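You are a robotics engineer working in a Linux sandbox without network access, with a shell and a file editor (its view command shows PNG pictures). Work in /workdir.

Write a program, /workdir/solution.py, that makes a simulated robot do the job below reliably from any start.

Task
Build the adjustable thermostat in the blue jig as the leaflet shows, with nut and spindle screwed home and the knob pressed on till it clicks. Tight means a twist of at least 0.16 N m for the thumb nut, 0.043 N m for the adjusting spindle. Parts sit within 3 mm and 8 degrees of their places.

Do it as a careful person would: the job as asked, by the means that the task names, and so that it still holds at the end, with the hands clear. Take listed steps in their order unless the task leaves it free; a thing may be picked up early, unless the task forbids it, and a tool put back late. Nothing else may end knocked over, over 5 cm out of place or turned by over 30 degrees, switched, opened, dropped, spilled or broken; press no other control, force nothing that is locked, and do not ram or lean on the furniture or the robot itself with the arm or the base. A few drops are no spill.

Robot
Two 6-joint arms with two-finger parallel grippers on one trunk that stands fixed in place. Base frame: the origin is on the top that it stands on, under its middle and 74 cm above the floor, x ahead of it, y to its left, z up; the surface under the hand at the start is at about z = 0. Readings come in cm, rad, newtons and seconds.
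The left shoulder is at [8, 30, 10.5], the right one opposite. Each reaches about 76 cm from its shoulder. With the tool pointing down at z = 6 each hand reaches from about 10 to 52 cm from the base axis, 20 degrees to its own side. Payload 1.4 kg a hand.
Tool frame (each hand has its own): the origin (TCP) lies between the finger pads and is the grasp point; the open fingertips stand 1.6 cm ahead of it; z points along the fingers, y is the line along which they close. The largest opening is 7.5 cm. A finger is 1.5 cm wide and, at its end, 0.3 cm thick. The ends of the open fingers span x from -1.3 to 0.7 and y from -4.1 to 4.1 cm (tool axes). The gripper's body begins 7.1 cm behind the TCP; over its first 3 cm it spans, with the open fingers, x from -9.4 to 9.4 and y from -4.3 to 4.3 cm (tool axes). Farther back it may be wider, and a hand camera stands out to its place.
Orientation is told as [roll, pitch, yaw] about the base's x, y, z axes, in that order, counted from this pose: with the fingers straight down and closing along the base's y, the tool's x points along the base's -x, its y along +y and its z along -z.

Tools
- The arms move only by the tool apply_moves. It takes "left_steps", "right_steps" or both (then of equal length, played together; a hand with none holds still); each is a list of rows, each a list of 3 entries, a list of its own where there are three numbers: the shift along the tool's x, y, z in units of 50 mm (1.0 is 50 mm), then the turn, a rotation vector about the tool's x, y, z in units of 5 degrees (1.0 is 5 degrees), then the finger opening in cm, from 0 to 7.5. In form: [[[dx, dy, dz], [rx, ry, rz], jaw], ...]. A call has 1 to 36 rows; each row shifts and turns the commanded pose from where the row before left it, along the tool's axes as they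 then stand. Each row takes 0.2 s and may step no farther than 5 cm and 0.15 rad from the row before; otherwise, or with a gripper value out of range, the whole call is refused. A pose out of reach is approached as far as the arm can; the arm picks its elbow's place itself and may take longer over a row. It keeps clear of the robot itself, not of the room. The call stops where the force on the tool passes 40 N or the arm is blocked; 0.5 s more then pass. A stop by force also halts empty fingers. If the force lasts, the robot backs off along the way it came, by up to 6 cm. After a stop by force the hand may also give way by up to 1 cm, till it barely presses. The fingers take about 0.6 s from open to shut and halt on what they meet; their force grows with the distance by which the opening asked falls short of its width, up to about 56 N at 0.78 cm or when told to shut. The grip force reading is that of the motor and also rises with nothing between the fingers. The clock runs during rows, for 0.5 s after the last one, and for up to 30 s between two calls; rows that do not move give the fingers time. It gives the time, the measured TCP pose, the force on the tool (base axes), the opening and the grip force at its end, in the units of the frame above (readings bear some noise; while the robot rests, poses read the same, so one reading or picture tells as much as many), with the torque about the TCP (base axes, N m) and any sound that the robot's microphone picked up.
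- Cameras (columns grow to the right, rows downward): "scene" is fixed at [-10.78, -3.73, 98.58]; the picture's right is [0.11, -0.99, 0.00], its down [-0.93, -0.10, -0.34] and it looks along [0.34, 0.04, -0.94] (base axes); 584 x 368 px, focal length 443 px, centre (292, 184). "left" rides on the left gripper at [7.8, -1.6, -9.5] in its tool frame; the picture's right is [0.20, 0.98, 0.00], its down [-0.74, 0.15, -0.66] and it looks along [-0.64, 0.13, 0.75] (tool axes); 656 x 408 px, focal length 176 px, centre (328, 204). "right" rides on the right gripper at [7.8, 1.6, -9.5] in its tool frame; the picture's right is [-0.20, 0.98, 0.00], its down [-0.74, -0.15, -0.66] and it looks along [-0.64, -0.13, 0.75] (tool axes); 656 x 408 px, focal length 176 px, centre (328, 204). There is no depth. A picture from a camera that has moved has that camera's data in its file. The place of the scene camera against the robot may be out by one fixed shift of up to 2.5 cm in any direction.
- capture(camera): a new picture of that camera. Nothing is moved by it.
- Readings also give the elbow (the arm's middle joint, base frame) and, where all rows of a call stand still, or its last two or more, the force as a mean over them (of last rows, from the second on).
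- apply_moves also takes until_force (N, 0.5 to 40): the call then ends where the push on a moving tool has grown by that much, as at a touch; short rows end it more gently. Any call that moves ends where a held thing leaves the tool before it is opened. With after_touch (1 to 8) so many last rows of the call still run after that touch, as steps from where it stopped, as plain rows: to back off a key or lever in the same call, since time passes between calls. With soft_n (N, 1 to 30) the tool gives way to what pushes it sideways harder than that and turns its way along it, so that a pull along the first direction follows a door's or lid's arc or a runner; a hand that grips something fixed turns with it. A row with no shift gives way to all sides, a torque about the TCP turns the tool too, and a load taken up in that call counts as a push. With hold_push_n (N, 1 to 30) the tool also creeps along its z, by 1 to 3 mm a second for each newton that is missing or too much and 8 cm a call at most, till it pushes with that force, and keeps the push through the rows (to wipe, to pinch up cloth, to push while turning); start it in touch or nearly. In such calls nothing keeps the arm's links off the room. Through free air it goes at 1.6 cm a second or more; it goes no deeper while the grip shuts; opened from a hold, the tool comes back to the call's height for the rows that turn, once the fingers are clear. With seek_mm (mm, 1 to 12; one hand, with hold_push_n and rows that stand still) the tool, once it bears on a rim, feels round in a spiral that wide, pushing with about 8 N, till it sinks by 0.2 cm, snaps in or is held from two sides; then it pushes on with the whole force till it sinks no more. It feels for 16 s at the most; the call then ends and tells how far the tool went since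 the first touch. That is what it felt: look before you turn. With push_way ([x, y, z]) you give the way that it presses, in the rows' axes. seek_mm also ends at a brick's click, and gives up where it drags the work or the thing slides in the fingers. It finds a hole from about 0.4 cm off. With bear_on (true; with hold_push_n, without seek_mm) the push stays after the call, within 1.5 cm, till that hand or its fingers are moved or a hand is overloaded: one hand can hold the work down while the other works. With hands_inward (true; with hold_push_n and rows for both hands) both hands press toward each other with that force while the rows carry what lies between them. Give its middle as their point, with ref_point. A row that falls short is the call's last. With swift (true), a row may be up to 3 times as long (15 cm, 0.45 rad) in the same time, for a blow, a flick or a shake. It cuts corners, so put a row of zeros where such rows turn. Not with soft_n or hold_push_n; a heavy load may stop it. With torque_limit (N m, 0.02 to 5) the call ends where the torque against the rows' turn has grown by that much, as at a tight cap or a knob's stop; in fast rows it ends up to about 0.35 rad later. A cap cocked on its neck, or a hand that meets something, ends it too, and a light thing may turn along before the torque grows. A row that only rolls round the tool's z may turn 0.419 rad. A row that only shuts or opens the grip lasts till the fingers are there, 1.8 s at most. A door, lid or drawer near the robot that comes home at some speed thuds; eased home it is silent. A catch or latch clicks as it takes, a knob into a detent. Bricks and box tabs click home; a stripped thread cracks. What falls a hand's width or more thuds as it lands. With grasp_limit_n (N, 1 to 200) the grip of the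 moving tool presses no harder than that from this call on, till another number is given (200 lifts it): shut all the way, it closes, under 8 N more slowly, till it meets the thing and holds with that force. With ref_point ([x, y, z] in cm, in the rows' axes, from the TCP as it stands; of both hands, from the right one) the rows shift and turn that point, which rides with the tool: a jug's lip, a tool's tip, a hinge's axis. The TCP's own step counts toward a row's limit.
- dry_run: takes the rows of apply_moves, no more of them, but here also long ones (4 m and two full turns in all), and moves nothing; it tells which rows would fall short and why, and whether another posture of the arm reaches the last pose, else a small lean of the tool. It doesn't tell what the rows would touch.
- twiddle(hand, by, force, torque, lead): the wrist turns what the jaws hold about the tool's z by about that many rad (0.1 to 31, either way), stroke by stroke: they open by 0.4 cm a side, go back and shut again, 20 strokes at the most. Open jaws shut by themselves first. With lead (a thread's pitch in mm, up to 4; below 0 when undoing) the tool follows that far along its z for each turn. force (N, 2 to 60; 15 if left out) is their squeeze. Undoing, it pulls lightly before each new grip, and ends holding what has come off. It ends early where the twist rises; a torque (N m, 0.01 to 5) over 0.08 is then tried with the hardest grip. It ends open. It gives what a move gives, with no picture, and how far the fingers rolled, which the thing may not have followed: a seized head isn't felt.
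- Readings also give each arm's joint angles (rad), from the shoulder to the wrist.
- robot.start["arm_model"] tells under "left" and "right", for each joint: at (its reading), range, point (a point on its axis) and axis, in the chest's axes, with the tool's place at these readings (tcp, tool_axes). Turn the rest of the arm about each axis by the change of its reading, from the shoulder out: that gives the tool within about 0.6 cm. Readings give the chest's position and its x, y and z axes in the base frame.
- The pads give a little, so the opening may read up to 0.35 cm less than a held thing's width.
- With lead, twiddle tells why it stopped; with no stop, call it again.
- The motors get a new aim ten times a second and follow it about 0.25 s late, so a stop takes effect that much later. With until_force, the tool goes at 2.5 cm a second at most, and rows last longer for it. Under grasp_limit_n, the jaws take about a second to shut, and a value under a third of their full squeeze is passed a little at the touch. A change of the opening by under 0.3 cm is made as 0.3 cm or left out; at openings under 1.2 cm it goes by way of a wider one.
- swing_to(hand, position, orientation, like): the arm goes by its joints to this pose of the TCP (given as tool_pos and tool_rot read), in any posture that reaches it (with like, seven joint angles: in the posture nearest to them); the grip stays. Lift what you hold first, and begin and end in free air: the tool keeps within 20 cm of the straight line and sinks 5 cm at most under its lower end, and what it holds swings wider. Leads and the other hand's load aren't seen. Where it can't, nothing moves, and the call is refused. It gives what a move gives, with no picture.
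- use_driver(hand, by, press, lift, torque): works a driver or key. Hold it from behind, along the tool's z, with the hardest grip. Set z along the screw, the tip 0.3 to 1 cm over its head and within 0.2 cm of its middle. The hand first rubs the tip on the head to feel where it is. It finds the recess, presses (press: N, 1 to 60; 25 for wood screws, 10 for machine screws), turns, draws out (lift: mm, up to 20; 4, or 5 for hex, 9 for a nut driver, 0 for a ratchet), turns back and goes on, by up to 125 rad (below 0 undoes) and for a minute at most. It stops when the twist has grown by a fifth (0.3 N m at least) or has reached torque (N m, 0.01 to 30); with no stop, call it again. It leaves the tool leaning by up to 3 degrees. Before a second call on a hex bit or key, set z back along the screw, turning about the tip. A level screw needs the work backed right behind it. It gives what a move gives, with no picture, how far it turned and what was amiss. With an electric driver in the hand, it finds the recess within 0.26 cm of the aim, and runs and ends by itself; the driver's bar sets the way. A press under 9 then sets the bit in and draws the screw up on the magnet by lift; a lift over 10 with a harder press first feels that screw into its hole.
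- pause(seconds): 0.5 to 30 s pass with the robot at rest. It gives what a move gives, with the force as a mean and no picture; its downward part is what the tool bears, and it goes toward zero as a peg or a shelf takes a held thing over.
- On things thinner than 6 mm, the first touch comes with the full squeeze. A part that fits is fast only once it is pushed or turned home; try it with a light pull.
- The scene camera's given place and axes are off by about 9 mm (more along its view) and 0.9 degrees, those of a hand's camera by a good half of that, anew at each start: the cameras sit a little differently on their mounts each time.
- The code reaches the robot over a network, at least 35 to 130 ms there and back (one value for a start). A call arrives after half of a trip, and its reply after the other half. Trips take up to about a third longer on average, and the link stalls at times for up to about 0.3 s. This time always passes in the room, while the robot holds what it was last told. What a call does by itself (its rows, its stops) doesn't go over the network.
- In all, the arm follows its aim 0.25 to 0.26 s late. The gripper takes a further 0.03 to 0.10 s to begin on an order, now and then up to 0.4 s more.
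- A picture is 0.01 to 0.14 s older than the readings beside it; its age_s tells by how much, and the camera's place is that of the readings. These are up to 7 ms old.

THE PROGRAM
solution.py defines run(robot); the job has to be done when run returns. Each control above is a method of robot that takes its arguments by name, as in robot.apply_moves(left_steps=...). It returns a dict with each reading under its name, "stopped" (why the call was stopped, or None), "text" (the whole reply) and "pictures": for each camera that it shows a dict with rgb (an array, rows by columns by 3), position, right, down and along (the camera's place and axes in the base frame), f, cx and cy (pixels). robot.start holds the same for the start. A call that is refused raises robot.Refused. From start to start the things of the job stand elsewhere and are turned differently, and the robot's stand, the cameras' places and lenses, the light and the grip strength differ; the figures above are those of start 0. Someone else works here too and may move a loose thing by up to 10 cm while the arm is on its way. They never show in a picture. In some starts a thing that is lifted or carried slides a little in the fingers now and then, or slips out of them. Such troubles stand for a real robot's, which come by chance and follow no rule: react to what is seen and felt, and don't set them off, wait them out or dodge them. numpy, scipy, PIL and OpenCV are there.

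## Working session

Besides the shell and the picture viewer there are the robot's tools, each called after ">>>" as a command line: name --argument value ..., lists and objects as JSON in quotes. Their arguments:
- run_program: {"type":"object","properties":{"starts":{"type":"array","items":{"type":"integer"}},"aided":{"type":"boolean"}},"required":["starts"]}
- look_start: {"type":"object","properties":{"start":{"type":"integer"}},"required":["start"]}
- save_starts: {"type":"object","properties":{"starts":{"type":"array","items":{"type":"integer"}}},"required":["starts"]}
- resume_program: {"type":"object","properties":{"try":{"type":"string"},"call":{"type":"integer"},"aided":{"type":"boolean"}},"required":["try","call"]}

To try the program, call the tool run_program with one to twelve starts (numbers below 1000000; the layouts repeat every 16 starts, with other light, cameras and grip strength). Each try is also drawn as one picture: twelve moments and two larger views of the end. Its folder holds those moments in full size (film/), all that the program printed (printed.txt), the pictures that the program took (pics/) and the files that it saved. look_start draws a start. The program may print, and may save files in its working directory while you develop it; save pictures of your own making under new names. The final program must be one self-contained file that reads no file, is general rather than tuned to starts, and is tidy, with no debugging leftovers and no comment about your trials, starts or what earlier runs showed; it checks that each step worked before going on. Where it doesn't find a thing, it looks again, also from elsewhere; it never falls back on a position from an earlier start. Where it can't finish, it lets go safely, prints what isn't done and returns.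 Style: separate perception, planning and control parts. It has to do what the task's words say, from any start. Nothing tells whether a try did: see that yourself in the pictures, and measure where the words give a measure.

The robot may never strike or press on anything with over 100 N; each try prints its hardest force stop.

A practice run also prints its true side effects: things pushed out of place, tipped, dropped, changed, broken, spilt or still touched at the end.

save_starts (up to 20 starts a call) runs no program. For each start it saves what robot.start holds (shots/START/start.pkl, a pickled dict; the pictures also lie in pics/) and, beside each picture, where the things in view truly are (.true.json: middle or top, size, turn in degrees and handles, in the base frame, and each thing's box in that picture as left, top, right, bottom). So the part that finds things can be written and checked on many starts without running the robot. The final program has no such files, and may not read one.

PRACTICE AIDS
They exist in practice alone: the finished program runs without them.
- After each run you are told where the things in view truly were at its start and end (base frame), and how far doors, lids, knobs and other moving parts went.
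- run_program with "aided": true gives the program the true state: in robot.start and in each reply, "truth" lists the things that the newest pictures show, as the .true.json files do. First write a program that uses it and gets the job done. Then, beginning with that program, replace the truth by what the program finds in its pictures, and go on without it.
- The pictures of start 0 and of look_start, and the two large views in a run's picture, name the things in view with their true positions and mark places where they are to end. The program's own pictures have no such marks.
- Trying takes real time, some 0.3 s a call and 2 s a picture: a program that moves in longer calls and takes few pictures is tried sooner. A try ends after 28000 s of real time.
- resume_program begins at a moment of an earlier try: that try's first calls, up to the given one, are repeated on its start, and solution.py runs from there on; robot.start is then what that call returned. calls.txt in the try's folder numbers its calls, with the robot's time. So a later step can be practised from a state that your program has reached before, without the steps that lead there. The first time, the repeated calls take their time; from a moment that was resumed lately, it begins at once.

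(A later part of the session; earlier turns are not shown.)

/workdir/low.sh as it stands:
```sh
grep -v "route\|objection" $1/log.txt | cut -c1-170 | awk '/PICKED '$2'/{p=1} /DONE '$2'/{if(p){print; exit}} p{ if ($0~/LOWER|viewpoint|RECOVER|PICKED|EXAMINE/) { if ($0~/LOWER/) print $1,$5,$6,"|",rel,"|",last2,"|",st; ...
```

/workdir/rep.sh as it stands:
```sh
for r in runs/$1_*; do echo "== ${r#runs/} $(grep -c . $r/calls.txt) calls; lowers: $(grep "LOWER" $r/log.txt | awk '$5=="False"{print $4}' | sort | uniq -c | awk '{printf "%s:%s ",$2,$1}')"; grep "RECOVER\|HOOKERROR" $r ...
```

```bash
cd /workdir && cat src/h_plan.py
```

```text
from g_scene import *
# =============================================================================
# Planning: grips, viewpoints and routes
# =============================================================================

# The pads meet a part at (x, z), with the fingertips reaching past that by the bite.  The hand has one of the
# yaws about the part's axis, any lean about the line between its pads, and the skew about its own axis.
Contact = collections.namedtuple("Contact", "x z bite width yaws skew", defaults=[0.0])
Grip = collections.namedtuple("Grip", "flaw hand width")
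Transfer = collections.namedtuple("Transfer", "merit arm hold width goal")

ONE, ALONG, ACROSS = (0.0,), (0.0, np.pi), (np.pi / 2, -np.pi / 2)
QUARTERS = ALONG + ACROSS
CONTACTS = {
    "bracket": [(STUD_X, 2.3, 0.8, 0.49, QUARTERS), (3.3, 2.1, 0.7, 1.2, ALONG), (3.3, 2.1, 0.7, 0.69, ACROSS)],
    "bimetal": [(x, 0.06, 0.38, 1.8, ALONG) for x in (-0.65, -0.45, -0.2, 0.3)],
    "copper": [(x, 0.06, 0.36, 1.8, ALONG) for x in (0.0, 0.3, 0.55)],
    "brass": [(x, 0.06, 0.36, 1.8, ALONG) for x in (0.15, 0.4, 0.65)],
    "bridge": [(x, 0.1, 0.55, 1.8, ALONG) for x in (2.2, 2.5, 2.8, 3.1, 3.4)],
    "tube": [(0, 1.55, 0.5, 0.85, ONE)], "pin": [(0, 1.0, 0.33, 0.4, ONE)],
    "spacer": [(0, 0.42, 0.33, 2.21, ONE)], "ring": [(0, 0.25, 0.25, 2.42, ONE)],
    "washer": [(0, 0.09, 0.15, 1.41, ONE)], "nut": [(0, 0.9, 0.45, 2.4, ONE)],
    "knob": [(0, 0.9, 0.6, 2.56, ONE)], "spindle": [(0, 2.5, 0.42, 1.8, ONE)],
}
# Poorer holds, for a part that lies where there is no room for the others.
SPARE_CONTACTS = {
    "bimetal": [(x, 0.06, 0.38, 1.38 - 0.054 * x, ALONG) for x in (1.9, 2.2, 2.5)],
    "copper": [(-2.3, 0.06, 0.4, 0.65, ALONG)], "brass": [(-2.3, 0.06, 0.4, 0.81, ALONG)],
}
# Holds that only serve to shift a part or to turn it over.
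ROUGH_CONTACTS = {
    "bimetal": [(CUP_X, 0.06, 0.38, 1.16, ALONG)], "copper": [(3.0, 0.06, 0.36, 0.74, ALONG)],
    "brass": [(3.6, 0.06, 0.36, 0.61, ALONG), (3.1, -0.25, 0.1, 0.4, ALONG)],
    "bridge": [(x, 0.1, 0.4, 1.8, ALONG) for x in (-0.6, 1.0, 4.5, 5.6)],
    "spindle": [(0, 2.5, 0.42, 2.0, ONE, skew) for skew in (0.45, -0.45)],
}
SHALLOW_BITES = ((0.25, 0.4), (0.12, 0.8))      # and how much poorer they are
PAD_PLACE = {"nut": 0.0, "spindle": 0.0, "knob": 0.0, "pin": 0.4, "tube": 0.25}      # along the tool's x
LEANS = np.radians(np.arange(-180, 180, 5))
PARKED = np.array([0.0, -0.5, 2.2, 0.05, np.pi / 2, 0.0])
RIGHTING_TILTS = (0.0, 0.15, 0.35, 0.7, 1.15, 1.3, 1.65, 1.85)      # at which a part is let go to topple the rest of the way
SPARE_GAP = 0.8       # how much wider than a part the fingers open
LEVERS = np.array([45, 45, 35, 25, 20, 12])      # how far the hand goes for each rad of each joint, at the most
ROUTE_MARGIN = 1.5
ARM_MARGIN = 2.5      # how much more room the arms leave each other
STRANGER_HEIGHT = 9.5       # how tall things are taken to be that do not belong to the kit


def raised(poses, height):
    return pose(height * UP) @ poses


def spins_of(name):
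    """The turns about its axis that leave a part as it was."""
    count = 24 if name in ROUND else 4 if name == "tube" else 1
    return np.array([pose(rotation=angle) for angle in np.arange(count) * 2 * np.pi / count])


def finger_room(points, gap):
    """How near points in the tool frame come to the fingers."""
    return min(shape.distance(points - [0, side * gap / 2, 0], 1.0).min(initial=1.0)
               for shape, side in zip(FINGERS, (1, -1)))


def in_sight(solids, eye, points):
    """Which of the points none of the solids hides from the eye."""
    return first_hits(solids, eye, unit(points - eye))[0] > np.linalg.norm(points - eye, axis=1) - 0.12


def clearances(gaps, points):
    """What is left of the gaps at points of a hand, which needs more room the farther from its tips."""
    return gaps - 0.06 * (TIP - points[:, 2])


def levelling(where):
    """How a part stands to the table, whatever its place and yaw: the row of its pose that gives heights."""
    return tuple(np.round(where[2], 2))


def hand_on(name, contact, rotation, bite, slope):
    """The hand's pose in the part's frame; a hand whose x slopes up or down holds with its pads' low corner."""
    corner = TIP_FAR + 0.25 if slope > 0 else TIP_NEAR - 0.32
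    on_pad = np.interp(abs(slope) * (name != "spindle"), (0.05, 0.25), (PAD_PLACE.get(name, 0.12), corner))
    return pose((contact.x, 0, contact.z), rotation) @ pose((-on_pad, 0, bite - TIP))


@functools.cache
def grips_between(name, start, goal, rough):
    """Grips that keep the hand off the table with the part at both levellings, best first."""
    rows, options, grips = np.swapaxes([start, goal] @ spins_of(name), 0, 1), [], []
    for table, flaw in ((CONTACTS, 0.0), (SPARE_CONTACTS, 0.8), (ROUGH_CONTACTS, 0.8))[:2 + rough]:
        for contact in (Contact(*entry) for entry in table.get(name, [])):
            for yaw, lean in itertools.product(contact.yaws, LEANS):
                rotation = turn(yaw * UP) @ turn((0, lean, 0)) @ TOOL_DOWN @ turn(contact.skew * UP)
                steepest = rows[[0, 1], (rows[..., :3] @ rotation[:, 2]).argmin(1)]
                tilt = np.arccos(np.clip(-steepest[:, :3] @ rotation[:, 2], -1, 1)).max()
                options.append((tilt, flaw, contact, rotation, steepest))
    least = min(option[0] for option in options)
    for tilt, flaw, contact, rotation, steepest in options:
        bites = [(contact.bite, 0.0)] + [entry for entry in SHALLOW_BITES if entry[0] < contact.bite - 0.1]
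        for bite, poorer in bites * int(tilt < min(least + 0.54, 1.4)):
            hand = hand_on(name, contact, rotation, bite, steepest[0, :3] @ rotation[:, 0])
            points = hand_points(round(contact.width + SPARE_GAP, 1))
            heights = steepest[:, :3] @ carry(hand, points).T + steepest[:, 3:]
            if clearances(heights, points).min() > -0.11:
                if finger_room(carry(inverse(hand), SHAPES[name].edges[:, :3]), contact.width + 0.1) > 0:
                    grips.append(Grip(0.8 * (tilt - least) + flaw + poorer, hand, contact.width))
    return sorted(grips, key=lambda grip: grip.flaw)


@functools.cache
def releases_for(name):
    """Tilted poses on and just over the table, and the tilt that the part surely topples to from each."""
    shape, releases = SHAPES[name], []
    axes = [(0, 1, 0)] if name in (*ROUND, "tube") else [(0, 1, 0), (0, -1, 0), (1, 0, 0), (-1, 0, 0)]
    for tilt, axis in itertools.product(RIGHTING_TILTS, np.array(axes)):
        end = pose(rotation=(tilt + 0.1) * axis)
        for _ in range(4):
            end = draped(shape, end, [])
        releases += [(raised(grounded(shape, pose(rotation=tilt * axis)), drop), tilt_of(end)) for drop in (0.0, 0.5, 1.0)]
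    return releases


class Planner:
    """Finds postures and routes that keep the arms clear of the table, its things and each other."""

    def __init__(self, scene):
        self.scene, self.random = scene, np.random.default_rng(1)
        self.whim = 0.0      # how far chance sways the choice of a grip, so that one that failed is not kept to
        self.stances = {}

    # ---- room ----

    def _gaps(self, points, things, within):
        """Each point's distance from the table and the things, up to a limit."""
        flat = points.reshape(-1, 3)
        beside, above = at_cells(self.scene.to_strangers, flat), flat[:, 2] - STRANGER_HEIGHT
        gaps = np.minimum(np.minimum(flat[:, 2], within), np.hypot(beside, np.maximum(above, 0)) - 0.5)
        tree = cKDTree(flat, balanced_tree=False, compact_nodes=False)
        for thing in things:
            near = tree.query_ball_point(thing.middle, thing.shape.radius + within)
            if near:
                gaps[near] = np.minimum(gaps[near], thing.shape.distance(carry(inverse(thing.world), flat[near]), within))
        return gaps.reshape(points.shape[:-1])

    def _arm_room(self, arm, postures, company=None):
        """The room around the arm's links, with the other arm as it is or in each posture of `company`."""
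        balls, other = arm.balls(postures), self.scene.rig.other(arm)
        hand, links = slice(len(HAND_BALLS) + 1), slice(len(HAND_BALLS), OWN_BASE.start)

        def apart(first, first_radii, second, second_radii):
            distance = np.linalg.norm(first[..., :, None, :] - second[..., None, :, :], axis=-1)
            return (distance - first_radii[:, None] - second_radii).min((-1, -2))
        between = [apart(balls, BALL_RADII + ARM_MARGIN, other.balls(q), BALL_RADII) for q in company or [other.q]]
        return np.min([(self._gaps(balls[..., links, :], self.scene.leaflets, 8.0) - BALL_RADII[links]).min(-1),
                       (np.linalg.norm(balls[..., :2], axis=-1) - BALL_RADII).min(-1) - 4.0,
                       apart(balls[..., hand, :], BALL_RADII[hand], balls[..., OWN_BASE, :], BALL_RADII[OWN_BASE]),
                       *between], axis=0)

    def _things(self, but=None):
        held = [arm.load for arm in self.scene.rig.arms]
        return [thing for thing in self.scene.things + self.scene.leaflets if thing is not but and thing not in held]

    def room(self, arm, postures):
        """The room around the arm, its hand and its load in each posture."""
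        points = hand_points(np.ceil(arm.gap * 2) / 2)[::2]
        if arm.load:
            points = np.vstack([points, carry(arm.load.local, arm.load.shape.edges[::12, :3])])
        gaps = self._gaps(carry_all(arm.hand_pose(postures), points), self._things(), 2 * ROUTE_MARGIN)
        return np.minimum(gaps.min(-1), self._arm_room(arm, postures))

    def _hand_room(self, hand, width, things):
        """The room around a hand at work, shut and open; parts of it that are far from the tips need more."""
        gaps = (round(width, 1), round(width + SPARE_GAP, 1))
        points = np.vstack([hand_points(gap) for gap in gaps])
        outer = clearances(self._gaps(carry(hand, points), things, 2.0), points).min()
        near = [carry(inverse(hand) @ thing.world, thing.shape.edges[::2, :3]) for thing in things
                if np.linalg.norm(thing.middle - hand[:3, 3]) < thing.shape.radius + 7]
        return min(outer, *(finger_room(np.vstack(near), gap) for gap in gaps)) if near else outer

    # ---- grips ----

    @staticmethod
    def _is_allowed(arm, hand):
        """Whether the robot lets the hand work there, with some play towards the arm's own foot."""
        nearer = pose(0.8 * unit((arm.foot.place - hand[:3, 3]) * [1, 1, 0]) - 0.4 * UP) @ hand
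        return arm.may_take(arm.posture(nearer)[0])

    def _best_stance(self, arm, grip, part, places, rise):
        hands, things, best = places @ grip.hand, self._things(part), None
        postures, margins = arm.posture(np.array([hands, raised(hands, rise)]))
        steep = hands[:, 2, 2] < hands[:, 2, 2].min() + 0.015
        usable = np.flatnonzero((margins.min(0) > 0.045) & steep)
        if not len(usable):
            return None
        room = self._arm_room(arm, postures, [PARKED]).min(0)
        ease = np.minimum(margins.min(0), 0.3) - 0.04 * np.abs(postures[0, :, 5]) + 0.08 * np.minimum(room - 4.0, 0)
        ease -= self.whim * self.random.random(len(ease))
        for k in sorted(usable, key=lambda k: -ease[k]):
            if room[k] < -2.5 or (best and ease[k] + 0.8 < best[0] + 0.02):
                continue
            touching, hovering = (self._hand_room(raised(hands[k], lift), grip.width, things) for lift in (0.0, 0.5))
            sights = carry(places[k], part.shape.edges[::8, :3])
            seen = in_sight(things, carry(hands[k], arm.camera.local[:3, 3]) - 3.0 * UP, sights).mean()
            merit = ease[k] + 1.5 * min(touching, 0.2) + min(hovering, 0.5) - 1.5 * (1 - seen)
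            if touching > -0.11 and hovering > 0.12 and (best is None or merit > best[0]):
                if room[k] > 5.5 or self._is_allowed(arm, hands[k]):
                    best = (merit, places[k])
        return best

    def _stance(self, arm, grip, part, where, rise):
        """The best spin of the part at this pose to work at with this grip, as (merit, pose), or None."""
        key = (arm.side, grip.hand.tobytes(), where.tobytes())
        if key not in self.stances:
            self.stances[key] = self._best_stance(arm, grip, part, where @ spins_of(part.name), rise)
        return self.stances[key]

    def _transfer(self, part, start, goal, rise, rough=False):
        """The best way to take the part from its start to the goal in one grip, or None."""
        grips, best = grips_between(part.name, levelling(start), levelling(goal), rough), None
        for grip, arm in itertools.product(grips, self.scene.rig.arms):
            if best and 2.2 - grip.flaw < best.merit:
                break
            pick = self._stance(arm, grip, part, start, 2.0)
            place = pick and self._stance(arm, grip, part, goal, rise)
            if place and (best is None or pick[0] + place[0] - grip.flaw > best.merit):
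                spin = inverse(start) @ pick[1]
                best = Transfer(pick[0] + place[0] - grip.flaw, arm, spin @ grip.hand, grip.width, place[1] @ inverse(spin))
        return best

    def free_spots(self, part, rest, near):
        """Poses of the part on the open table, resting like this, roughly in the order of their distance from a point."""
        rest = pose(-carry(rest, part.shape.middle) * [1, 1, 0]) @ rest
        taken = footprint([*self._things(part), self.scene.trunk]) | (self.scene.to_strangers < 3)
        cells = CELLS[~grown(taken, part.shape.radius + 2.5) & (CELLS[..., 0] > 10) & (CELLS[..., 0] < 45)]
        order = np.argsort(np.linalg.norm(cells - near[:2], axis=1) * self.random.uniform(1, 4, len(cells)))
        return (pose((*cell, 0), self.random.uniform(-np.pi, np.pi)) @ rest for cell in cells[order[:40]])

    def _righting(self, part, start, near):
        """A transfer to the table that leaves the part nearer to upright once it has toppled, or None."""
        for rest, end_tilt in releases_for(part.name):
            if end_tilt < tilt_of(start) - 0.7 and grips_between(part.name, levelling(start), levelling(rest), True):
                options = (self._transfer(part, start, spot, 2.0, True) for spot in self.free_spots(part, rest, near))
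                options = list(itertools.islice(filter(None, options), 3))
                if options:
                    return max(options, key=lambda way: way.merit)
        return None

    def move_for(self, part, goal, rise):
        """The next transfer that brings the part on towards the goal, or None, and whether it ends there.

        If one grip will not do, the part is first righted, or shifted to a spot from which it goes on."""
        self.stances, near, options = {}, (2 * goal[:3, 3] + part.place) / 3, []
        attitude = attitude_of(part.name, part.world)
        tumbled = attitude in TUMBLES.get(part.name, [])
        way = self._transfer(part, part.world, goal, rise)
        if way:
            return way, True
        way = self._righting(part, part.world, near) if tumbled else None
        if way:
            return way, False
        for spot in self.free_spots(part, stencil(part.name, attitude).rest, near):
            first = self._transfer(part, part.world, spot, 2.0, True)
            second = first and (self._transfer(part, spot, goal, rise) or tumbled and self._righting(part, spot, near))
            if second:
                options.append((first.merit + 2 * second.merit, first))
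            if len(options) > 2:
                break
        return max(options, key=lambda option: option[0])[1] if options else None, False

    def stroke(self, hand):
        """The arm that can best roll round this upright hand's axis, and the hand's turns in a clockwise stroke."""
        options = []
        for arm in self.scene.rig.arms:
            outward = hand[:2, 3] - arm.foot.place[:2]
            angles = yaw_of(hand @ pose(rotation=TOOL_DOWN)) - np.arctan2(*outward[::-1]) + np.linspace(-1.9, 1.9, 17)
            turns = np.array([pose(rotation=angle) for angle in angles])
            margins = arm.posture(np.array([hand @ turns, raised(hand @ turns, 1.0)]))[1].min(0)
            options.append((np.minimum(margins, 0.3).sum() - 10 * (margins.min() < 0.04), arm, turns))
        return max(options, key=lambda option: option[0])[1:]

    # ---- viewpoints ----

    def viewpoint(self, arm, sights, distances, elevations, merit=None, company=()):
        """A route to a posture from which the arm's camera sees these points well, or None.

        `company` are poses that the other hand is going to take meanwhile."""
        count, uniform, target, other = 12000, self.random.uniform, sights.mean(0), self.scene.rig.other(arm)
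        azimuth, elevation = uniform(-np.pi, np.pi, count), uniform(*elevations, count)
        towards = np.c_[np.cos(elevation) * np.cos(azimuth), np.cos(elevation) * np.sin(azimuth), np.sin(elevation)]
        eyes = target + towards * uniform(*distances, count)[:, None]
        leans = Rotation.from_rotvec(self.random.normal(0, 0.45, (count, 3)) * [1, 1, 0]).as_matrix()
        cameras = np.tile(np.eye(4), (count, 1, 1))
        cameras[:, :3, :3] = leans @ turns_about(UP, uniform(-np.pi, np.pi, count)) @ TOOL_DOWN @ arm.camera.local[:3, :3]
        cameras[:, :3, 3] = eyes
        x, y, depth = np.einsum("na,nab->bn", target - eyes, cameras[:, :3, :3])
        hands = cameras @ inverse(arm.camera.local)
        postures, margins = arm.posture(hands)
        in_front = (hands[:, 0, 3] > 2.0) & (np.abs(postures[:, 0]) < 1.9)
        framed = (np.abs(x) < 1.2 * depth) & (np.abs(y) < 0.75 * depth)
        past_hand = (y < -0.4 * depth) | (np.abs(x) > (0.75 + 0.04 * arm.gap) * depth + 0.55 * y)
        usable = np.flatnonzero(in_front & framed & past_hand & (margins > 0.06))
        worth = -0.05 * np.linalg.norm(eyes - target, axis=1) - 0.03 * depth - 0.08 * np.abs(postures - arm.q).max(1)
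        worth = worth + (merit(towards) if merit else 0)
        theirs = [other.q] + [other.posture(hand)[0] for hand in company]
        usable = usable[self._arm_room(arm, postures[usable], theirs) > ROUTE_MARGIN]
        usable = usable[np.argsort(-worth[usable])[:400]]
        usable = usable[self.room(arm, postures[usable]) > ROUTE_MARGIN][:60] if len(usable) else usable
        standing = self._things() + [self.scene.trunk, *other.links, other.foot]
        moments = [standing + other.solids_at(hand) for hand in company or [other.hand.world]]
        for k in usable:
            local, own = carry(inverse(cameras[k]), sights), arm.solids_at(hands[k])
            shown = (np.abs(local[:, :2]) < [1.6, 1.0] * local[:, 2:]).all(1) & in_sight(own, eyes[k], sights)
            worth[k] += 3.0 * np.mean([shown & in_sight(solids, eyes[k], sights) for solids in moments])
        for k in usable[np.argsort(-worth[usable])[:8]]:
            if "no clear posture" not in arm.objection(postures[k:k + 1]):
                route = self.route(arm, postures[k], 15)
                if route:
                    return route
        return None

    # ---- routes ----

    def _is_clear(self, arm, stations, margin):
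        postures = np.vstack([np.linspace(a, b, int(np.abs(b - a) @ LEVERS / 2.0) + 2) for a, b in zip(stations, stations[1:])])
        tips = arm.hand_pose(postures)[:, :3, 3]
        room, needed = self.room(arm, postures), margin
        for end in (0, -1):
            spare = min(0.7 * room[end], room[end] - 0.1) - 0.3 * (ROUTE_MARGIN - margin)
            needed = np.minimum(needed, spare + 0.1 * margin * np.linalg.norm(tips - tips[end], axis=1))
        ease = arm.kinematics.margin(postures)
        if (room < needed).any() or ease.min() < min(ease[0], ease[-1], 0.03) - 0.01:
            return False
        return not arm.objection(postures[np.linspace(1, len(postures) - 1, 24).astype(int)])

    def route(self, arm, goal, tries=150, margin=ROUTE_MARGIN):
        """Postures that lead the arm to the goal posture: straight, over the top, or by a random way."""
        start, back, limits = arm.q, -SHOULDER, arm.kinematics.range
        ways = [[start + back * lift] * (lift > 0) + [goal + back * sink] * (sink > 0)
                for lift, sink in itertools.product((0, 0.12, 0.25, 0.45), repeat=2)]
        ways.sort(key=lambda way: np.linalg.norm(np.diff([start, *way, goal], axis=0), axis=1).sum())
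        for size in np.linspace(0.15, 0.7, tries):
            lift, sink = self.random.choice((0.1, 0.25), 2)
            between = (start + goal) / 2 + back * 0.4 + self.random.normal(0, size, 6)
            ways.append([start + back * lift, np.clip(between, limits[:, 0] + 0.15, limits[:, 1] - 0.15), goal + back * sink])
        for way in ways:
            route = [*(np.clip(q, limits[:, 0] + 0.05, limits[:, 1] - 0.05) for q in way), goal]
            if self._is_clear(arm, [start, *route], margin):
                return route
        return None

    def way_out(self, arm):
        """A nearby posture with more room, which the arm reaches without coming nearer to anything; or None."""
        steps = self.random.normal(0, 0.07, (120, 1, 6)) * [1, 1, 1, 1.5, 1.5, 1]
        postures = arm.q + steps * np.array([0.0, 0.3, 0.65, 1.0])[:, None]
        room = np.minimum(self.room(arm, postures), 20 * arm.kinematics.margin(postures))
        for k in np.argsort(-room[:, -1])[:15]:
            if room[k].min() > room[k, 0] - 0.1 and not arm.objection(postures[k, 1:]):
                return postures[k, -1]
        return None
```

```bash
cd /workdir && cat src/g_scene.py
```

```text
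from f_arm import *
from d_find import *
# =============================================================================
# Perception: the scene
# =============================================================================

SLIDE = np.array([0.4, 0.02, 0.3, 0.06, 0.18, 0.03])      # how a part may slide and turn between the pads


class Scene:
    """Everything that is known to be on the table, kept up to date from pictures."""

    def __init__(self, robot):
        self.belief = Belief()
        self.rig = Rig(robot, self.belief)
        self.fixtures, self.parts, self.leaflets = {}, [], []
        self.strangers = np.zeros(CELLS.shape[:2], bool)
        self.to_strangers = np.zeros(CELLS.shape[:2])      # till it has been seen, anything may stand anywhere
        self.trunk = Frame(np.eye(4), None, SHAPES["trunk"])

    @property
    def things(self):
        return [*self.fixtures.values(), *self.parts]

    @property
    def robot_solids(self):
        return [self.trunk] + [solid for arm in self.rig.arms for solid in arm.solids]

    def add_part(self, name, where, level=True):
        part = Frame(where, None, SHAPES[name], name)
        self.parts.append(part)
        self.rest(part, where, 0.2, 0.07)
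        if not level:
            self.belief.widen(part, spread((0, 0, 0.15), (0.06, 0.06, 0)), np.eye(3))
        elif name in PLATES:
            self.belief.widen(part, spread((0, 0, 0.03), (0.02, 0.02, 0)))
        return part

    def rest(self, part, where, shift, angle, parent=None):
        """Notes that the part lies level there, give or take so much sideways and about the vertical."""
        part.put(where, parent)
        spun = part.name in ROUND and abs(where[2, 2]) > 0.98
        self.belief.reset(part, spread((shift, shift, 0.015), (0.004, 0.004, 1e-4 if spun else angle)), np.eye(3))

    # ---- following things ----

    def _fit(self, views, things, **options):
        sightings = []
        for view in views:
            back = inverse(view.camera.world)
            near = [thing for thing in things for middle in [carry(back, thing.middle)]
                    if middle[2] > -thing.shape.radius and np.linalg.norm(middle) < 20 + 4 * thing.shape.radius]
            sightings.append((view, near or things[:3]))
        robot = self.robot_solids if not views[0].solids else []
        return Fit(self.belief, sightings, self.things + self.leaflets + robot, **options)

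    def _fit_hands(self, views, things):
        """Fits the views to things at rest; a hand whose view does not match gets a second try with more doubt."""
        before, fixtures = self.belief.snapshot(), list(self.fixtures.values())
        fit = self._fit(views, things)
        astray = [contour.view.camera.parent for contour in fit.contours
                  for found, count in [contour.tally(fixtures)] if count > 50 and found < 0.65 * count]
        if astray:
            first = self.belief.snapshot()
            self.belief.restore(before)
            for hand in astray:
                self.belief.widen(hand, spread(0.4, 0.02))
            second = self._fit(views, things)
            if second.match(*fixtures) > fit.match(*fixtures) + 0.08:
                return second
            self.belief.restore(first)
        return fit

    def relocate(self, part, views, fit, pivot, doubt, lead=40):
        """Moves the part to where it shows plainly better than in this fit, within a doubt about a pivot."""
        best, need = self.belief.snapshot(), fit.evidence(part) + lead
        for where in fit.rivals(part, pivot, doubt):
            part.put(where, part.parent)
            self.belief.reset(part, spread(0.03, 0.015))
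            trial = self._fit(views, [part], only=[part])
            if trial.evidence(part) > need and trial.match(part, faint=True) > 0.66:
                best, need, fit = self.belief.snapshot(), trial.evidence(part), trial
        self.belief.restore(best)
        return fit

    def fit(self, views, wary=False):
        """Brings the belief in line with these views of the present moment: first the hands, then their loads.

        A load is suspected of having slid if it matches badly, or if one is `wary`."""
        loads = {arm.load: arm for arm in self.rig.arms if arm.load}
        fit = self._fit_hands(views, [thing for thing in self.things if thing not in loads])
        for part, arm in loads.items():
            held = self._fit(views, [part])
            if held.seen(part, faint=True) > 40 and (wary or held.match(part, faint=True) < 0.6):
                held = self.relocate(part, views, held, arm.hand.world @ pose((0.12, 0, TIP - 0.3)), SLIDE)
            fit.contours += held.contours
        return fit

    def look(self, *arms, wary=False):
        return self.fit([arm.view() for arm in arms], wary)

    @staticmethod
    def shown(fit, part):
        return fit.match(part) / CLARITY.get(part.name, 1.0)

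    def fit_fingers(self, arm):
        """Finds how the camera sits on its hand from the fingers' outline; tells whether that has worked."""
        view, before = arm.view(), self.belief.snapshot()
        offsets = np.random.default_rng(0).multivariate_normal(np.zeros(6), self.belief.of(arm.camera), 12)
        for offset in (np.zeros(6), *offsets):
            arm.camera.nudge(offset)
            if Fit(self.belief, [(view, arm.fingers)], arm.body).match(*arm.fingers) > 0.75:
                return True
            self.belief.restore(before)
        return False

    # ---- finding things ----

    def keep_view(self, arm):
        """A frozen view whose camera stays in the belief, so that it can be fitted later."""
        view = arm.view().freeze(self.robot_solids)
        self.belief.reset(view.camera, spread(0.0, 0.0))
        self.belief.mix(view.camera, 0.0, arm.hand, twist_rates(arm.camera.local))
        self.belief.mix(view.camera, 1.0, arm.camera, np.eye(6))
        return view

    def frozen_views(self, *arms):
        views = [arm.view() for arm in arms]
        self.fit(views)
        return [view.freeze(self.robot_solids) for view in views]

    def still(self, arm):
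        return Still(*self.frozen_views(arm), [*self.fixtures.values(), *self.leaflets])

    def measure(self, part, where, views):
        """Fits the part afresh to frozen views, starting from this pose."""
        self.rest(part, where, 0.04, 0.04, part.parent)
        lean = 0.06 if part.name == "pin" else 0.02
        self.belief.widen(part, spread((0, 0, 0.05), (lean, lean, 0)))
        return self._fit(views, [part])

    def find_scenery(self, views, least_match):
        """Finds the fixtures and the leaflets in kept views; the arms' faults come out with them."""
        fixtures = {name: Frame(np.eye(4), None, SHAPES[name], name) for name in LEVELS}
        for fixture in fixtures.values():
            self.belief.reset(fixture, spread((2, 2, 1e-3), (1e-4, 1e-4, 0.05)))
        before = self.belief.snapshot()
        for _ in range(4):
            found = find_fixtures([Still(view) for view in views])
            if len(found) < len(fixtures):
                break
            self.belief.covariance = before[0].copy()
            for name, where in found.items():
                fixtures[name].put(where)
            fit = Fit(self.belief, [(view, list(fixtures.values())) for view in views])
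            if min(fit.match(fixture) for fixture in fixtures.values()) > least_match:
                self.fixtures, self.leaflets = fixtures, find_leaflets([Still(view) for view in views])
                return True
        self.belief.restore(before)
        return False

    def identify(self, stills, name, area, least_score, fallen):
        """Adds the part where the stills show it best; gives it, or None, and places that need a closer look."""
        for still in stills:
            still.blot_out(self.parts)
        props = self.things if fallen else []
        places = resting_places(area, list(self.fixtures.values()), SHAPES[name], props)
        guesses = [guess._replace(score=guess.score - 0.1 * at_cells(self.strangers, guess.where[:3, 3]))
                   for guess in guess_part(stills, name, places, self.things + self.leaflets, props)]
        guesses.sort(key=lambda guess: -guess.score)
        if not guesses or guesses[0].score < least_score:
            return None, [guess.where for guess in guesses[:2] if guess.score > POSSIBLE]
        best = guesses[0]
        rivals = [guess.where for guess in guesses[1:3] if guess.score > best.score - 0.12
                  and (name != "spacer" or np.linalg.norm(twist_between(guess.where, best.where)[:3]) < 2)]
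        sure = best.score > SURE and not rivals and not fallen
        return self.add_part(name, best.where, best.level), [] if sure else [best.where, *rivals]

    def note_strangers(self, stills):
        for still in stills:
            still.blot_out(self.parts)
        self.strangers = find_strangers(stills, self.things + self.leaflets)
        self.to_strangers = distances_to(self.strangers)
## 040 = resume 58 OK; 041 = unaided final 61-72 (wind 2-of-last-4, viewpoints in front only)
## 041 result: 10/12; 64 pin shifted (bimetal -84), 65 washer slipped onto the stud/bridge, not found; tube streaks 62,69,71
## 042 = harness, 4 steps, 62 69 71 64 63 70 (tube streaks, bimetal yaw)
```

```bash
cd /workdir && cat src/b_models.py | sed -n '1,400p' | grep -n "" | sed -n '/STUD_X/,$p' | head -120; ls runs | tail -30
```

```text
11:STUD_X, STUD_TOP, PAD_TOP, POST_TOP = -2.1, 4.2, 0.5, 2.76
12:CUP_X, CUP_TOP, BUSH_X, BUSH_TOP = 4.1, 0.7, 2.8, 0.7
13:BOARD_TOP, PEG_SEAT, RAIL_TOP, RACK_FLOOR = 1.6, 2.4, 1.4, 0.48
14:BOARD_PEGS = ((-4.4, -6.0), (0.0, -6.0), (4.4, -6.0), (-4.4, -1.2), (4.4, -1.2))
15:SPINDLE_HOLE = (4.4, 3.6)
16:TIP, TIP_NEAR, TIP_FAR = 1.6, 0.74, -0.37      # the finger's end, in the tool frame
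17:
18:
19:def screws(x, y, z):
20:    return [disc(side * x, y, 0.345, z, z + 0.04, "screw") for side in (1, -1)]
21:
22:
23:def peg(x, y, seat, spigot):
24:    return [disc(x, y, seat, BOARD_TOP, PEG_SEAT, "green"), disc(x, y, spigot, PEG_SEAT, 2.66, "green")]
25:
26:
27:def blade(paint, hole, arm, tail=None):
28:    pieces = [square(0, 0, 0.9, 0, PLATE, paint, [square(0, 0, hole, 0, PLATE)]), taper(0.9, *arm, 0, PLATE, paint)]
29:    return pieces + ([taper(-3.0, -0.9, tail, tail, 0, PLATE, paint)] if tail else [])
30:
31:
32:def annulus(paint, radius, bore, height):
33:    return [disc(0, 0, radius, 0, height, paint, [disc(0, 0, bore, 0, height)])]
34:
35:
36:def finger(side):
37:    """One finger; y counts from its pad.  Sections are (z, near x, far x, inner y, outer y)."""
38:    sections = ((TIP, TIP_NEAR, TIP_FAR, 0.0, 0.28), (-1.1, 0.75, -2.78, 0.067, 0.75),
39:                (-5.47, 0.75, -6.0, 0.356, 2.57), (-6.1, 0.75, -7.7, 0.42, 2.58))
40:    rings = [[(near, side * inner, z), (far, side * inner, z), (far, side * outer, z), (near, side * outer, z)]
41:             for z, near, far, inner, outer in sections]
42:    faces = [(0, 1, 2, 3), (4, 5, 6, 7), (0, 1, 5, 4), (1, 2, 6, 5), (2, 3, 7, 6), (3, 0, 4, 7)]
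43:    return Shape([Hull(a + b, faces, "hand") for a, b in zip(rings, rings[1:])], 0.15)
44:
45:
46:SHAPES = {name: Shape(pieces, step) for name, step, pieces in (
47:    ("jig", 0.12, [block(-6.3, 6.3, -2.6, 2.6, 0, 2.19, "blue", [block(-3.765, 3.765, -1.16, 1.16, JIG_FLOOR, 2.19)]),
48:                   disc(-4.3, -1.9, 0.49, 2.19, 2.21, "white"), *screws(5.41, 0, 2.19)]),
49:    ("board", 0.15, [block(-6.6, 6.6, -8.2, 8.2, 0, BOARD_TOP, "green",
50:                           [square(-4.4, 3.6, 0.475, 0.6, BOARD_TOP), disc(*SPINDLE_HOLE, 0.345, 0.6, BOARD_TOP),
51:                            disc(0, -1.1, 0.26, 0.9, BOARD_TOP)]),
52:                     *(piece for place in BOARD_PEGS[:3] for piece in peg(*place, 0.845, 0.565)),
53:                     *peg(*BOARD_PEGS[3], 0.5, 0.23), *peg(*BOARD_PEGS[4], 0.7, 0.25), *screws(5.6, 7.22, BOARD_TOP)]),
54:    ("rack", 0.15, [block(-4.4, 4.4, -8.8, 8.8, 0, RACK_FLOOR, "green"), *screws(3.6, 0, RACK_FLOOR),
55:                    *(block(x - 0.2, x + 0.2, -8.6, 8.6, RACK_FLOOR, RAIL_TOP - 0.02, "green") for x in (-1.5, 1.5))]),
56:    ("bracket", 0.08, [block(-3.7, 3.7, -1.1, 1.1, 0, 0.29, "steel"), block(-3.2, 0.58, -1.0, 1.0, 0.29, PAD_TOP, "steel"),
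57:                       square(STUD_X, 0, 0.245, PAD_TOP, 2.9, "steel"), disc(STUD_X, 0, 0.25, 2.9, 4.02, "steel"),
58:                       disc(STUD_X, 0, 0.25, 4.02, STUD_TOP - 0.03, "steel", top=0.15),
59:                       block(2.96, 3.65, -0.6, 0.6, 0.29, POST_TOP, "steel"), disc(3.3, 0, 0.2, POST_TOP, 3.29, "steel"),
60:                       disc(3.3, 0, 0.2, 3.29, 3.44, "steel", top=0.11)]),
61:    ("bimetal", 0.08, blade("zinc", 0.3, (4.6, 0.65, 0.55))
62:     + [disc(CUP_X, 0, 0.4, PLATE, CUP_TOP, "zinc", [disc(CUP_X, 0, 0.28, 0.2, CUP_TOP)])]),
63:    ("copper", 0.08, blade("copper", 0.473, (3.5, 0.455, 0.352), 0.325) + [disc(3.1, 0, 0.2, PLATE, 0.39, "steel")]),
64:    ("brass", 0.08, blade("brass", 0.473, (4.4, 0.455, 0.26), 0.405) + [disc(3.1, 0, 0.2, -0.27, 0, "steel")]),
65:    ("bridge", 0.08, [block(-1.0, 6.0, -0.9, 0.9, 0, 0.19, "steel",
66:                            [square(0, 0, 0.3, 0, 0.19), disc(5.4, 0, 0.25, 0, 0.19), disc(BUSH_X, 0, 0.33, 0, 0.19)]),
67:                      disc(BUSH_X, 0, 0.65, 0.19, BUSH_TOP, "brass", [disc(BUSH_X, 0, 0.41, 0.19, BUSH_TOP)])]),
68:    ("spacer", 0.08, annulus("white", 1.105, 0.665, SPACER)),
69:    ("washer", 0.06, annulus("steel", 0.705, 0.32, 0.17)),
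70:    ("ring", 0.08, annulus("red", 1.21, 0.39, 0.42)),
71:    ("nut", 0.08, [disc(0, 0, 0.6, 0, 0.3, "brass", [disc(0, 0, 0.3, 0, 0.3)]),
72:                   disc(0, 0, 1.19, 0.3, 1.19, "brass", [disc(0, 0, 0.3, 0.3, 1.19)])]),
73:    ("pin", 0.05, [disc(0, 0, 0.198, 0, 1.27, "white")]),
74:    ("tube", 0.06, [square(0, 0, 0.425, 0, 2.08, "white", [square(0, 0, 0.286, 0, 2.08)])]),
75:    ("knob", 0.08, [disc(0, 0, 1.28, 0, 1.4, "black", [disc(0, 0, 0.39, 0, 1.4)]),
76:                    disc(0, 0, 1.28, 1.4, 1.7, "table", top=1.06)]),      # its top shines like the table
77:    ("spindle", 0.08, [disc(0, 0, 0.28, 0, 1.0, "steel"), disc(0, 0, 0.5, 1.0, 2.0, "steel"),
78:                       disc(0, 0, 0.9, 2.0, 3.0, "steel"), disc(0, 0, 0.3, 3.0, 4.5, "steel"),
79:                       disc(0, 0, 0.3, 4.5, 4.68, "steel", top=0.15)]),
80:    ("palm", 2.0, [block(-9.6, 1.0, -6.3, 6.3, -7.6, -6.1, "hand"), block(-9.4, 0.4, -4.7, 4.7, -10.2, -7.6, "hand"),
81:                   disc(-4.5, 0, 3.3, -20.0, -10.2, "hand")]),
82:    ("stalk", 1.5, [block(6.9, 9.9, -3.0, 3.0, -12.0, -8.8, "hand"), block(-1.0, 6.9, -2.0, 2.0, -16.0, -10.5, "hand")]),
83:    ("leaflet", 3.0, [Hull([(x, y, z) for x in (-21.5, 21.5) for y, z in ((0, 0), (13.0, 27.0), (20.0, 0))],
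84:                           [(0, 1, 2), (3, 4, 5), (0, 1, 4, 3), (1, 2, 5, 4), (2, 0, 3, 5)], "white")]),
85:    ("link", 3.0, [disc(0, 0, 4.2, -3.0, 30.0, "hand")]),
86:    ("foot", 3.0, [block(-5.0, 6.0, -5.5, 5.5, 0, 14.0, "hand")]),
87:    ("trunk", 3.0, [disc(0, 0, 5.0, 0, 4.5, "hand"), disc(0, 0, 4.0, 4.5, 60.0, "hand")]),
88:)}
89:FINGERS = (finger(1), finger(-1))
90:ROUND = ("spacer", "washer", "ring", "nut", "pin", "knob", "spindle")
91:BLADES = ("bimetal", "copper", "brass")
92:PLATES = (*BLADES, "bridge")
93:REVERSIBLE = ("spacer", "washer", "ring", "pin", "tube")
94:ATTITUDES = {"upright": (0, 0, 0), "lying": (0, np.pi / 2, 0), "flipped": (np.pi, 0, 0),
95:             "left": (-np.pi / 2, 0, 0), "right": (np.pi / 2, 0, 0)}
96:# The round mark (x and radius) that tells one face of a part from the other.
97:MARKS = {"nut": (0, 0.6), "knob": (0, 0.39), "copper": (3.1, 0.2), "brass": (3.1, 0.2), "bimetal": (CUP_X, 0.4),
98:         "bridge": (BUSH_X, 0.65)}
99:# How else a part may lie after a fall.
100:TUMBLES = {"bracket": ["left", "right"], "nut": ["flipped", "lying"], "knob": ["flipped", "lying"], "pin": ["lying"],
101:           "tube": ["lying"], **{name: ["flipped"] for name in PLATES}}
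038_start44
039_start49
039_start50
039_start51
039_start52
039_start53
039_start54
039_start55
039_start56
039_start57
039_start58
039_start59
039_start60
040_start58
041_start61
041_start62
041_start63
041_start64
041_start65
041_start66
041_start67
041_start68
041_start69
041_start70
041_start71
041_start72
042_start62
042_start64
042_start69
042_start71
```

```bash
cd /workdir && sh rep.sh 042; sh low.sh runs/042_start69 tube | cut -c1-200 | head -50; grep CHECKPOINT runs/042_*/log.txt
```

```text
== 042_start62 1609 calls; lowers: tube:9 
[291 226s] RECOVER the bracket is not where it was T[33.2, -3.1, 2.1] 93/0 z[0.0, 4.2]
== 042_start64 1100 calls; lowers: 
== 042_start69 2048 calls; lowers: tube:21 
[1842 1501s] RECOVER the tube does not go onto the bracket T[27.4, 2.8, 7.7] 87/3 z[6.6, 8.7]
== 042_start71 2133 calls; lowers: tube:21 
[1920 1533s] RECOVER the tube does not go onto the bracket T[22.5, 3.0, 7.5] 176/3 z[6.5, 8.6]
[1094 573s] PICKED tube left 0.84 T[30.1, 14.1, 4.0] 121/1 z[3.0, 5.1]
[1096 577s] viewpoint right 0.1s [26.54  3.1   6.31] None
[1098 578s] viewpoint right 0.7s [26.54  3.1   6.31] [  0.28 -16.73   8.55]
[1128 False 1.37 |  | look80 HELD[9 -2 1|4/2 y-0] |  [0.8 -1.1 -5.1|-24 -32 -2]
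[1158 False 1.44 |  | look86 HELD[9 -1 0|4/1 y0] |  [0.1 -0.7 -5.4|-26 -15 1]
[1189 False 1.44 |  | look93 HELD[9 -1 0|5/1 y0] |  [0.1 -0.9 -5.5|-29 -7 -4]
[1222 False 1.47 |  | look99 HELD[9 -1 0|5/2 y-0] |  [0.5 -1.6 -6.1|-37 -32 -16]
[1258 False 1.44 |  | look106 HELD[9 -1 0|6/3 y-1] |  [0.6 -1.1 -5.6|-23 -38 -26]
[1300 False 1.46 |  | look113 HELD[9 -2 0|6/2 y-0] |  [0.3 -0.4 -6.2|-31 -0 -5]
[1332 False 1.47 |  | look120 HELD[9 -2 0|6/3 y-1] |  [-0.4 -1.0 -5.9|-43 -18 -2]
[1349 889s] viewpoint right 2.1s [26.54  3.11  6.28] None
[1351 890s] viewpoint right 0.8s [26.54  3.11  6.28] [  1.42 -19.62   6.51]
[1393 False 1.45 |  | look131 HELD[10 -2 -0|6/3 y-1] |  [0.2 -0.7 -6.0|-34 -16 -4]
[1421 False 1.45 |  | look137 HELD[9 -2 0|5/2 y-1] |  [0.5 -2.0 -5.6|-40 -22 -10]
[1449 False 1.44 |  | look143 HELD[9 -2 0|6/3 y-0] |  [-0.1 0.4 -5.9|-31 -5 8]
[1487 False 1.46 |  | look151 HELD[9 -2 0|6/2 y-1] |  [-0.3 -0.7 -6.0|-34 -6 -3]
[1522 False 1.47 |  | look158 HELD[9 -1 0|5/2 y-1] |  [0.3 -0.9 -6.1|-34 -21 -4]
[1555 False 1.46 |  | look165 HELD[9 -2 -0|6/3 y-2] |  [-0.1 -0.0 -6.0|-28 -32 -12]
[1582 False 1.47 |  | look171 HELD[9 -1 0|6/2 y-2] |  [-0.4 -1.0 -6.1|-31 -27 -8]
[1597 1201s] viewpoint right 0.1s [26.53  3.12  6.31] None
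[1598 1202s] viewpoint right 0.8s [26.53  3.12  6.31] None
[1600 1203s] viewpoint right 0.9s [26.53  3.12  6.31] [ -1.74 -23.84   6.77]
[1656 False 1.44 |  | look184 HELD[9 -2 0|6/3 y-1] |  [-0.0 -0.6 -5.9|-34 -17 -8]
[1682 False 1.43 |  | look190 HELD[9 -2 -0|5/2 y-1] |  [-0.7 0.1 -5.5|-32 -13 7]
[1712 False 1.43 |  | look196 HELD[9 -1 1|5/2 y-0] |  [0.5 -2.1 -5.6|-29 -11 -11]
[1743 False 1.42 |  | look202 HELD[9 -2 0|5/2 y-1] |  [0.5 -0.2 -5.7|-33 -12 1]
[1780 False 1.42 |  | look210 HELD[9 -2 0|5/3 y-1] |  [0.2 -0.2 -5.5|-29 2 6]
[1809 False 1.44 |  | look216 HELD[9 -1 0|6/3 y-0] |  [0.3 -0.6 -5.7|-37 -6 -7]
[1835 False 1.41 |  | look222 HELD[9 -2 1|6/3 y-0] |  [0.5 -0.5 -5.4|-34 -12 -15]
[1842 1501s] RECOVER the tube does not go onto the bracket T[27.4, 2.8, 7.7] 87/3 z[6.6, 8.7]
[1985 1579s] PICKED tube left 0.81 T[30.0, 14.1, 4.0] 117/2 z[2.9, 5.0]
[1989 1583s] viewpoint right 0.7s [26.52  3.16  6.32] [-16.09 -11.36   6.69]
[2025 True 0.06 |  | look242 HELD[9 -1 -0|3/3 y-0] |  [0.1 -0.6 -0.7|-31 -41 2]
[2033 1645s] EXAMINE tube 0.84/166x2 1.35 [-0.2 0.3 0.2|2 -3 1611] tilt 0.2 T[27.4, 3.0, 3.6] 95/0 z[2.6, 4.6]
[2033 1645s] DONE tube T[27.4, 3.0, 3.6] 95/0 z[2.6, 4.6] T[27.5, 1.0, 4.0] -90/0 z[1.9, 6.1]
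runs/042_start62/log.txt:[177 201s] CHECKPOINT 0 call 177
runs/042_start62/log.txt:[291 226s] CHECKPOINT r291 call 291
runs/042_start62/log.txt:[565 384s] CHECKPOINT 1 call 565
runs/042_start62/log.txt:[967 515s] CHECKPOINT 2 call 967
runs/042_start62/log.txt:[1096 629s] CHECKPOINT 3 call 1096
runs/042_start62/log.txt:[1594 1077s] CHECKPOINT 4 call 1594
runs/042_start64/log.txt:[187 212s] CHECKPOINT 0 call 187
runs/042_start64/log.txt:[295 282s] CHECKPOINT 1 call 295
runs/042_start64/log.txt:[739 443s] CHECKPOINT 2 call 739
runs/042_start64/log.txt:[910 572s] CHECKPOINT 3 call 910
runs/042_start64/log.txt:[1086 686s] CHECKPOINT 4 call 1086
runs/042_start69/log.txt:[163 173s] CHECKPOINT 0 call 163
runs/042_start69/log.txt:[306 243s] CHECKPOINT 1 call 306
runs/042_start69/log.txt:[775 405s] CHECKPOINT 2 call 775
runs/042_start69/log.txt:[975 533s] CHECKPOINT 3 call 975
runs/042_start69/log.txt:[1842 1501s] CHECKPOINT r1842 call 1842
runs/042_start69/log.txt:[2033 1645s] CHECKPOINT 4 call 2033
runs/042_start71/log.txt:[217 256s] CHECKPOINT 0 call 217
runs/042_start71/log.txt:[436 345s] CHECKPOINT 1 call 436
runs/042_start71/log.txt:[908 505s] CHECKPOINT 2 call 908
runs/042_start71/log.txt:[1068 621s] CHECKPOINT 3 call 1068
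runs/042_start71/log.txt:[1920 1533s] CHECKPOINT r1920 call 1920
runs/042_start71/log.txt:[2119 1674s] CHECKPOINT 4 call 2119
```

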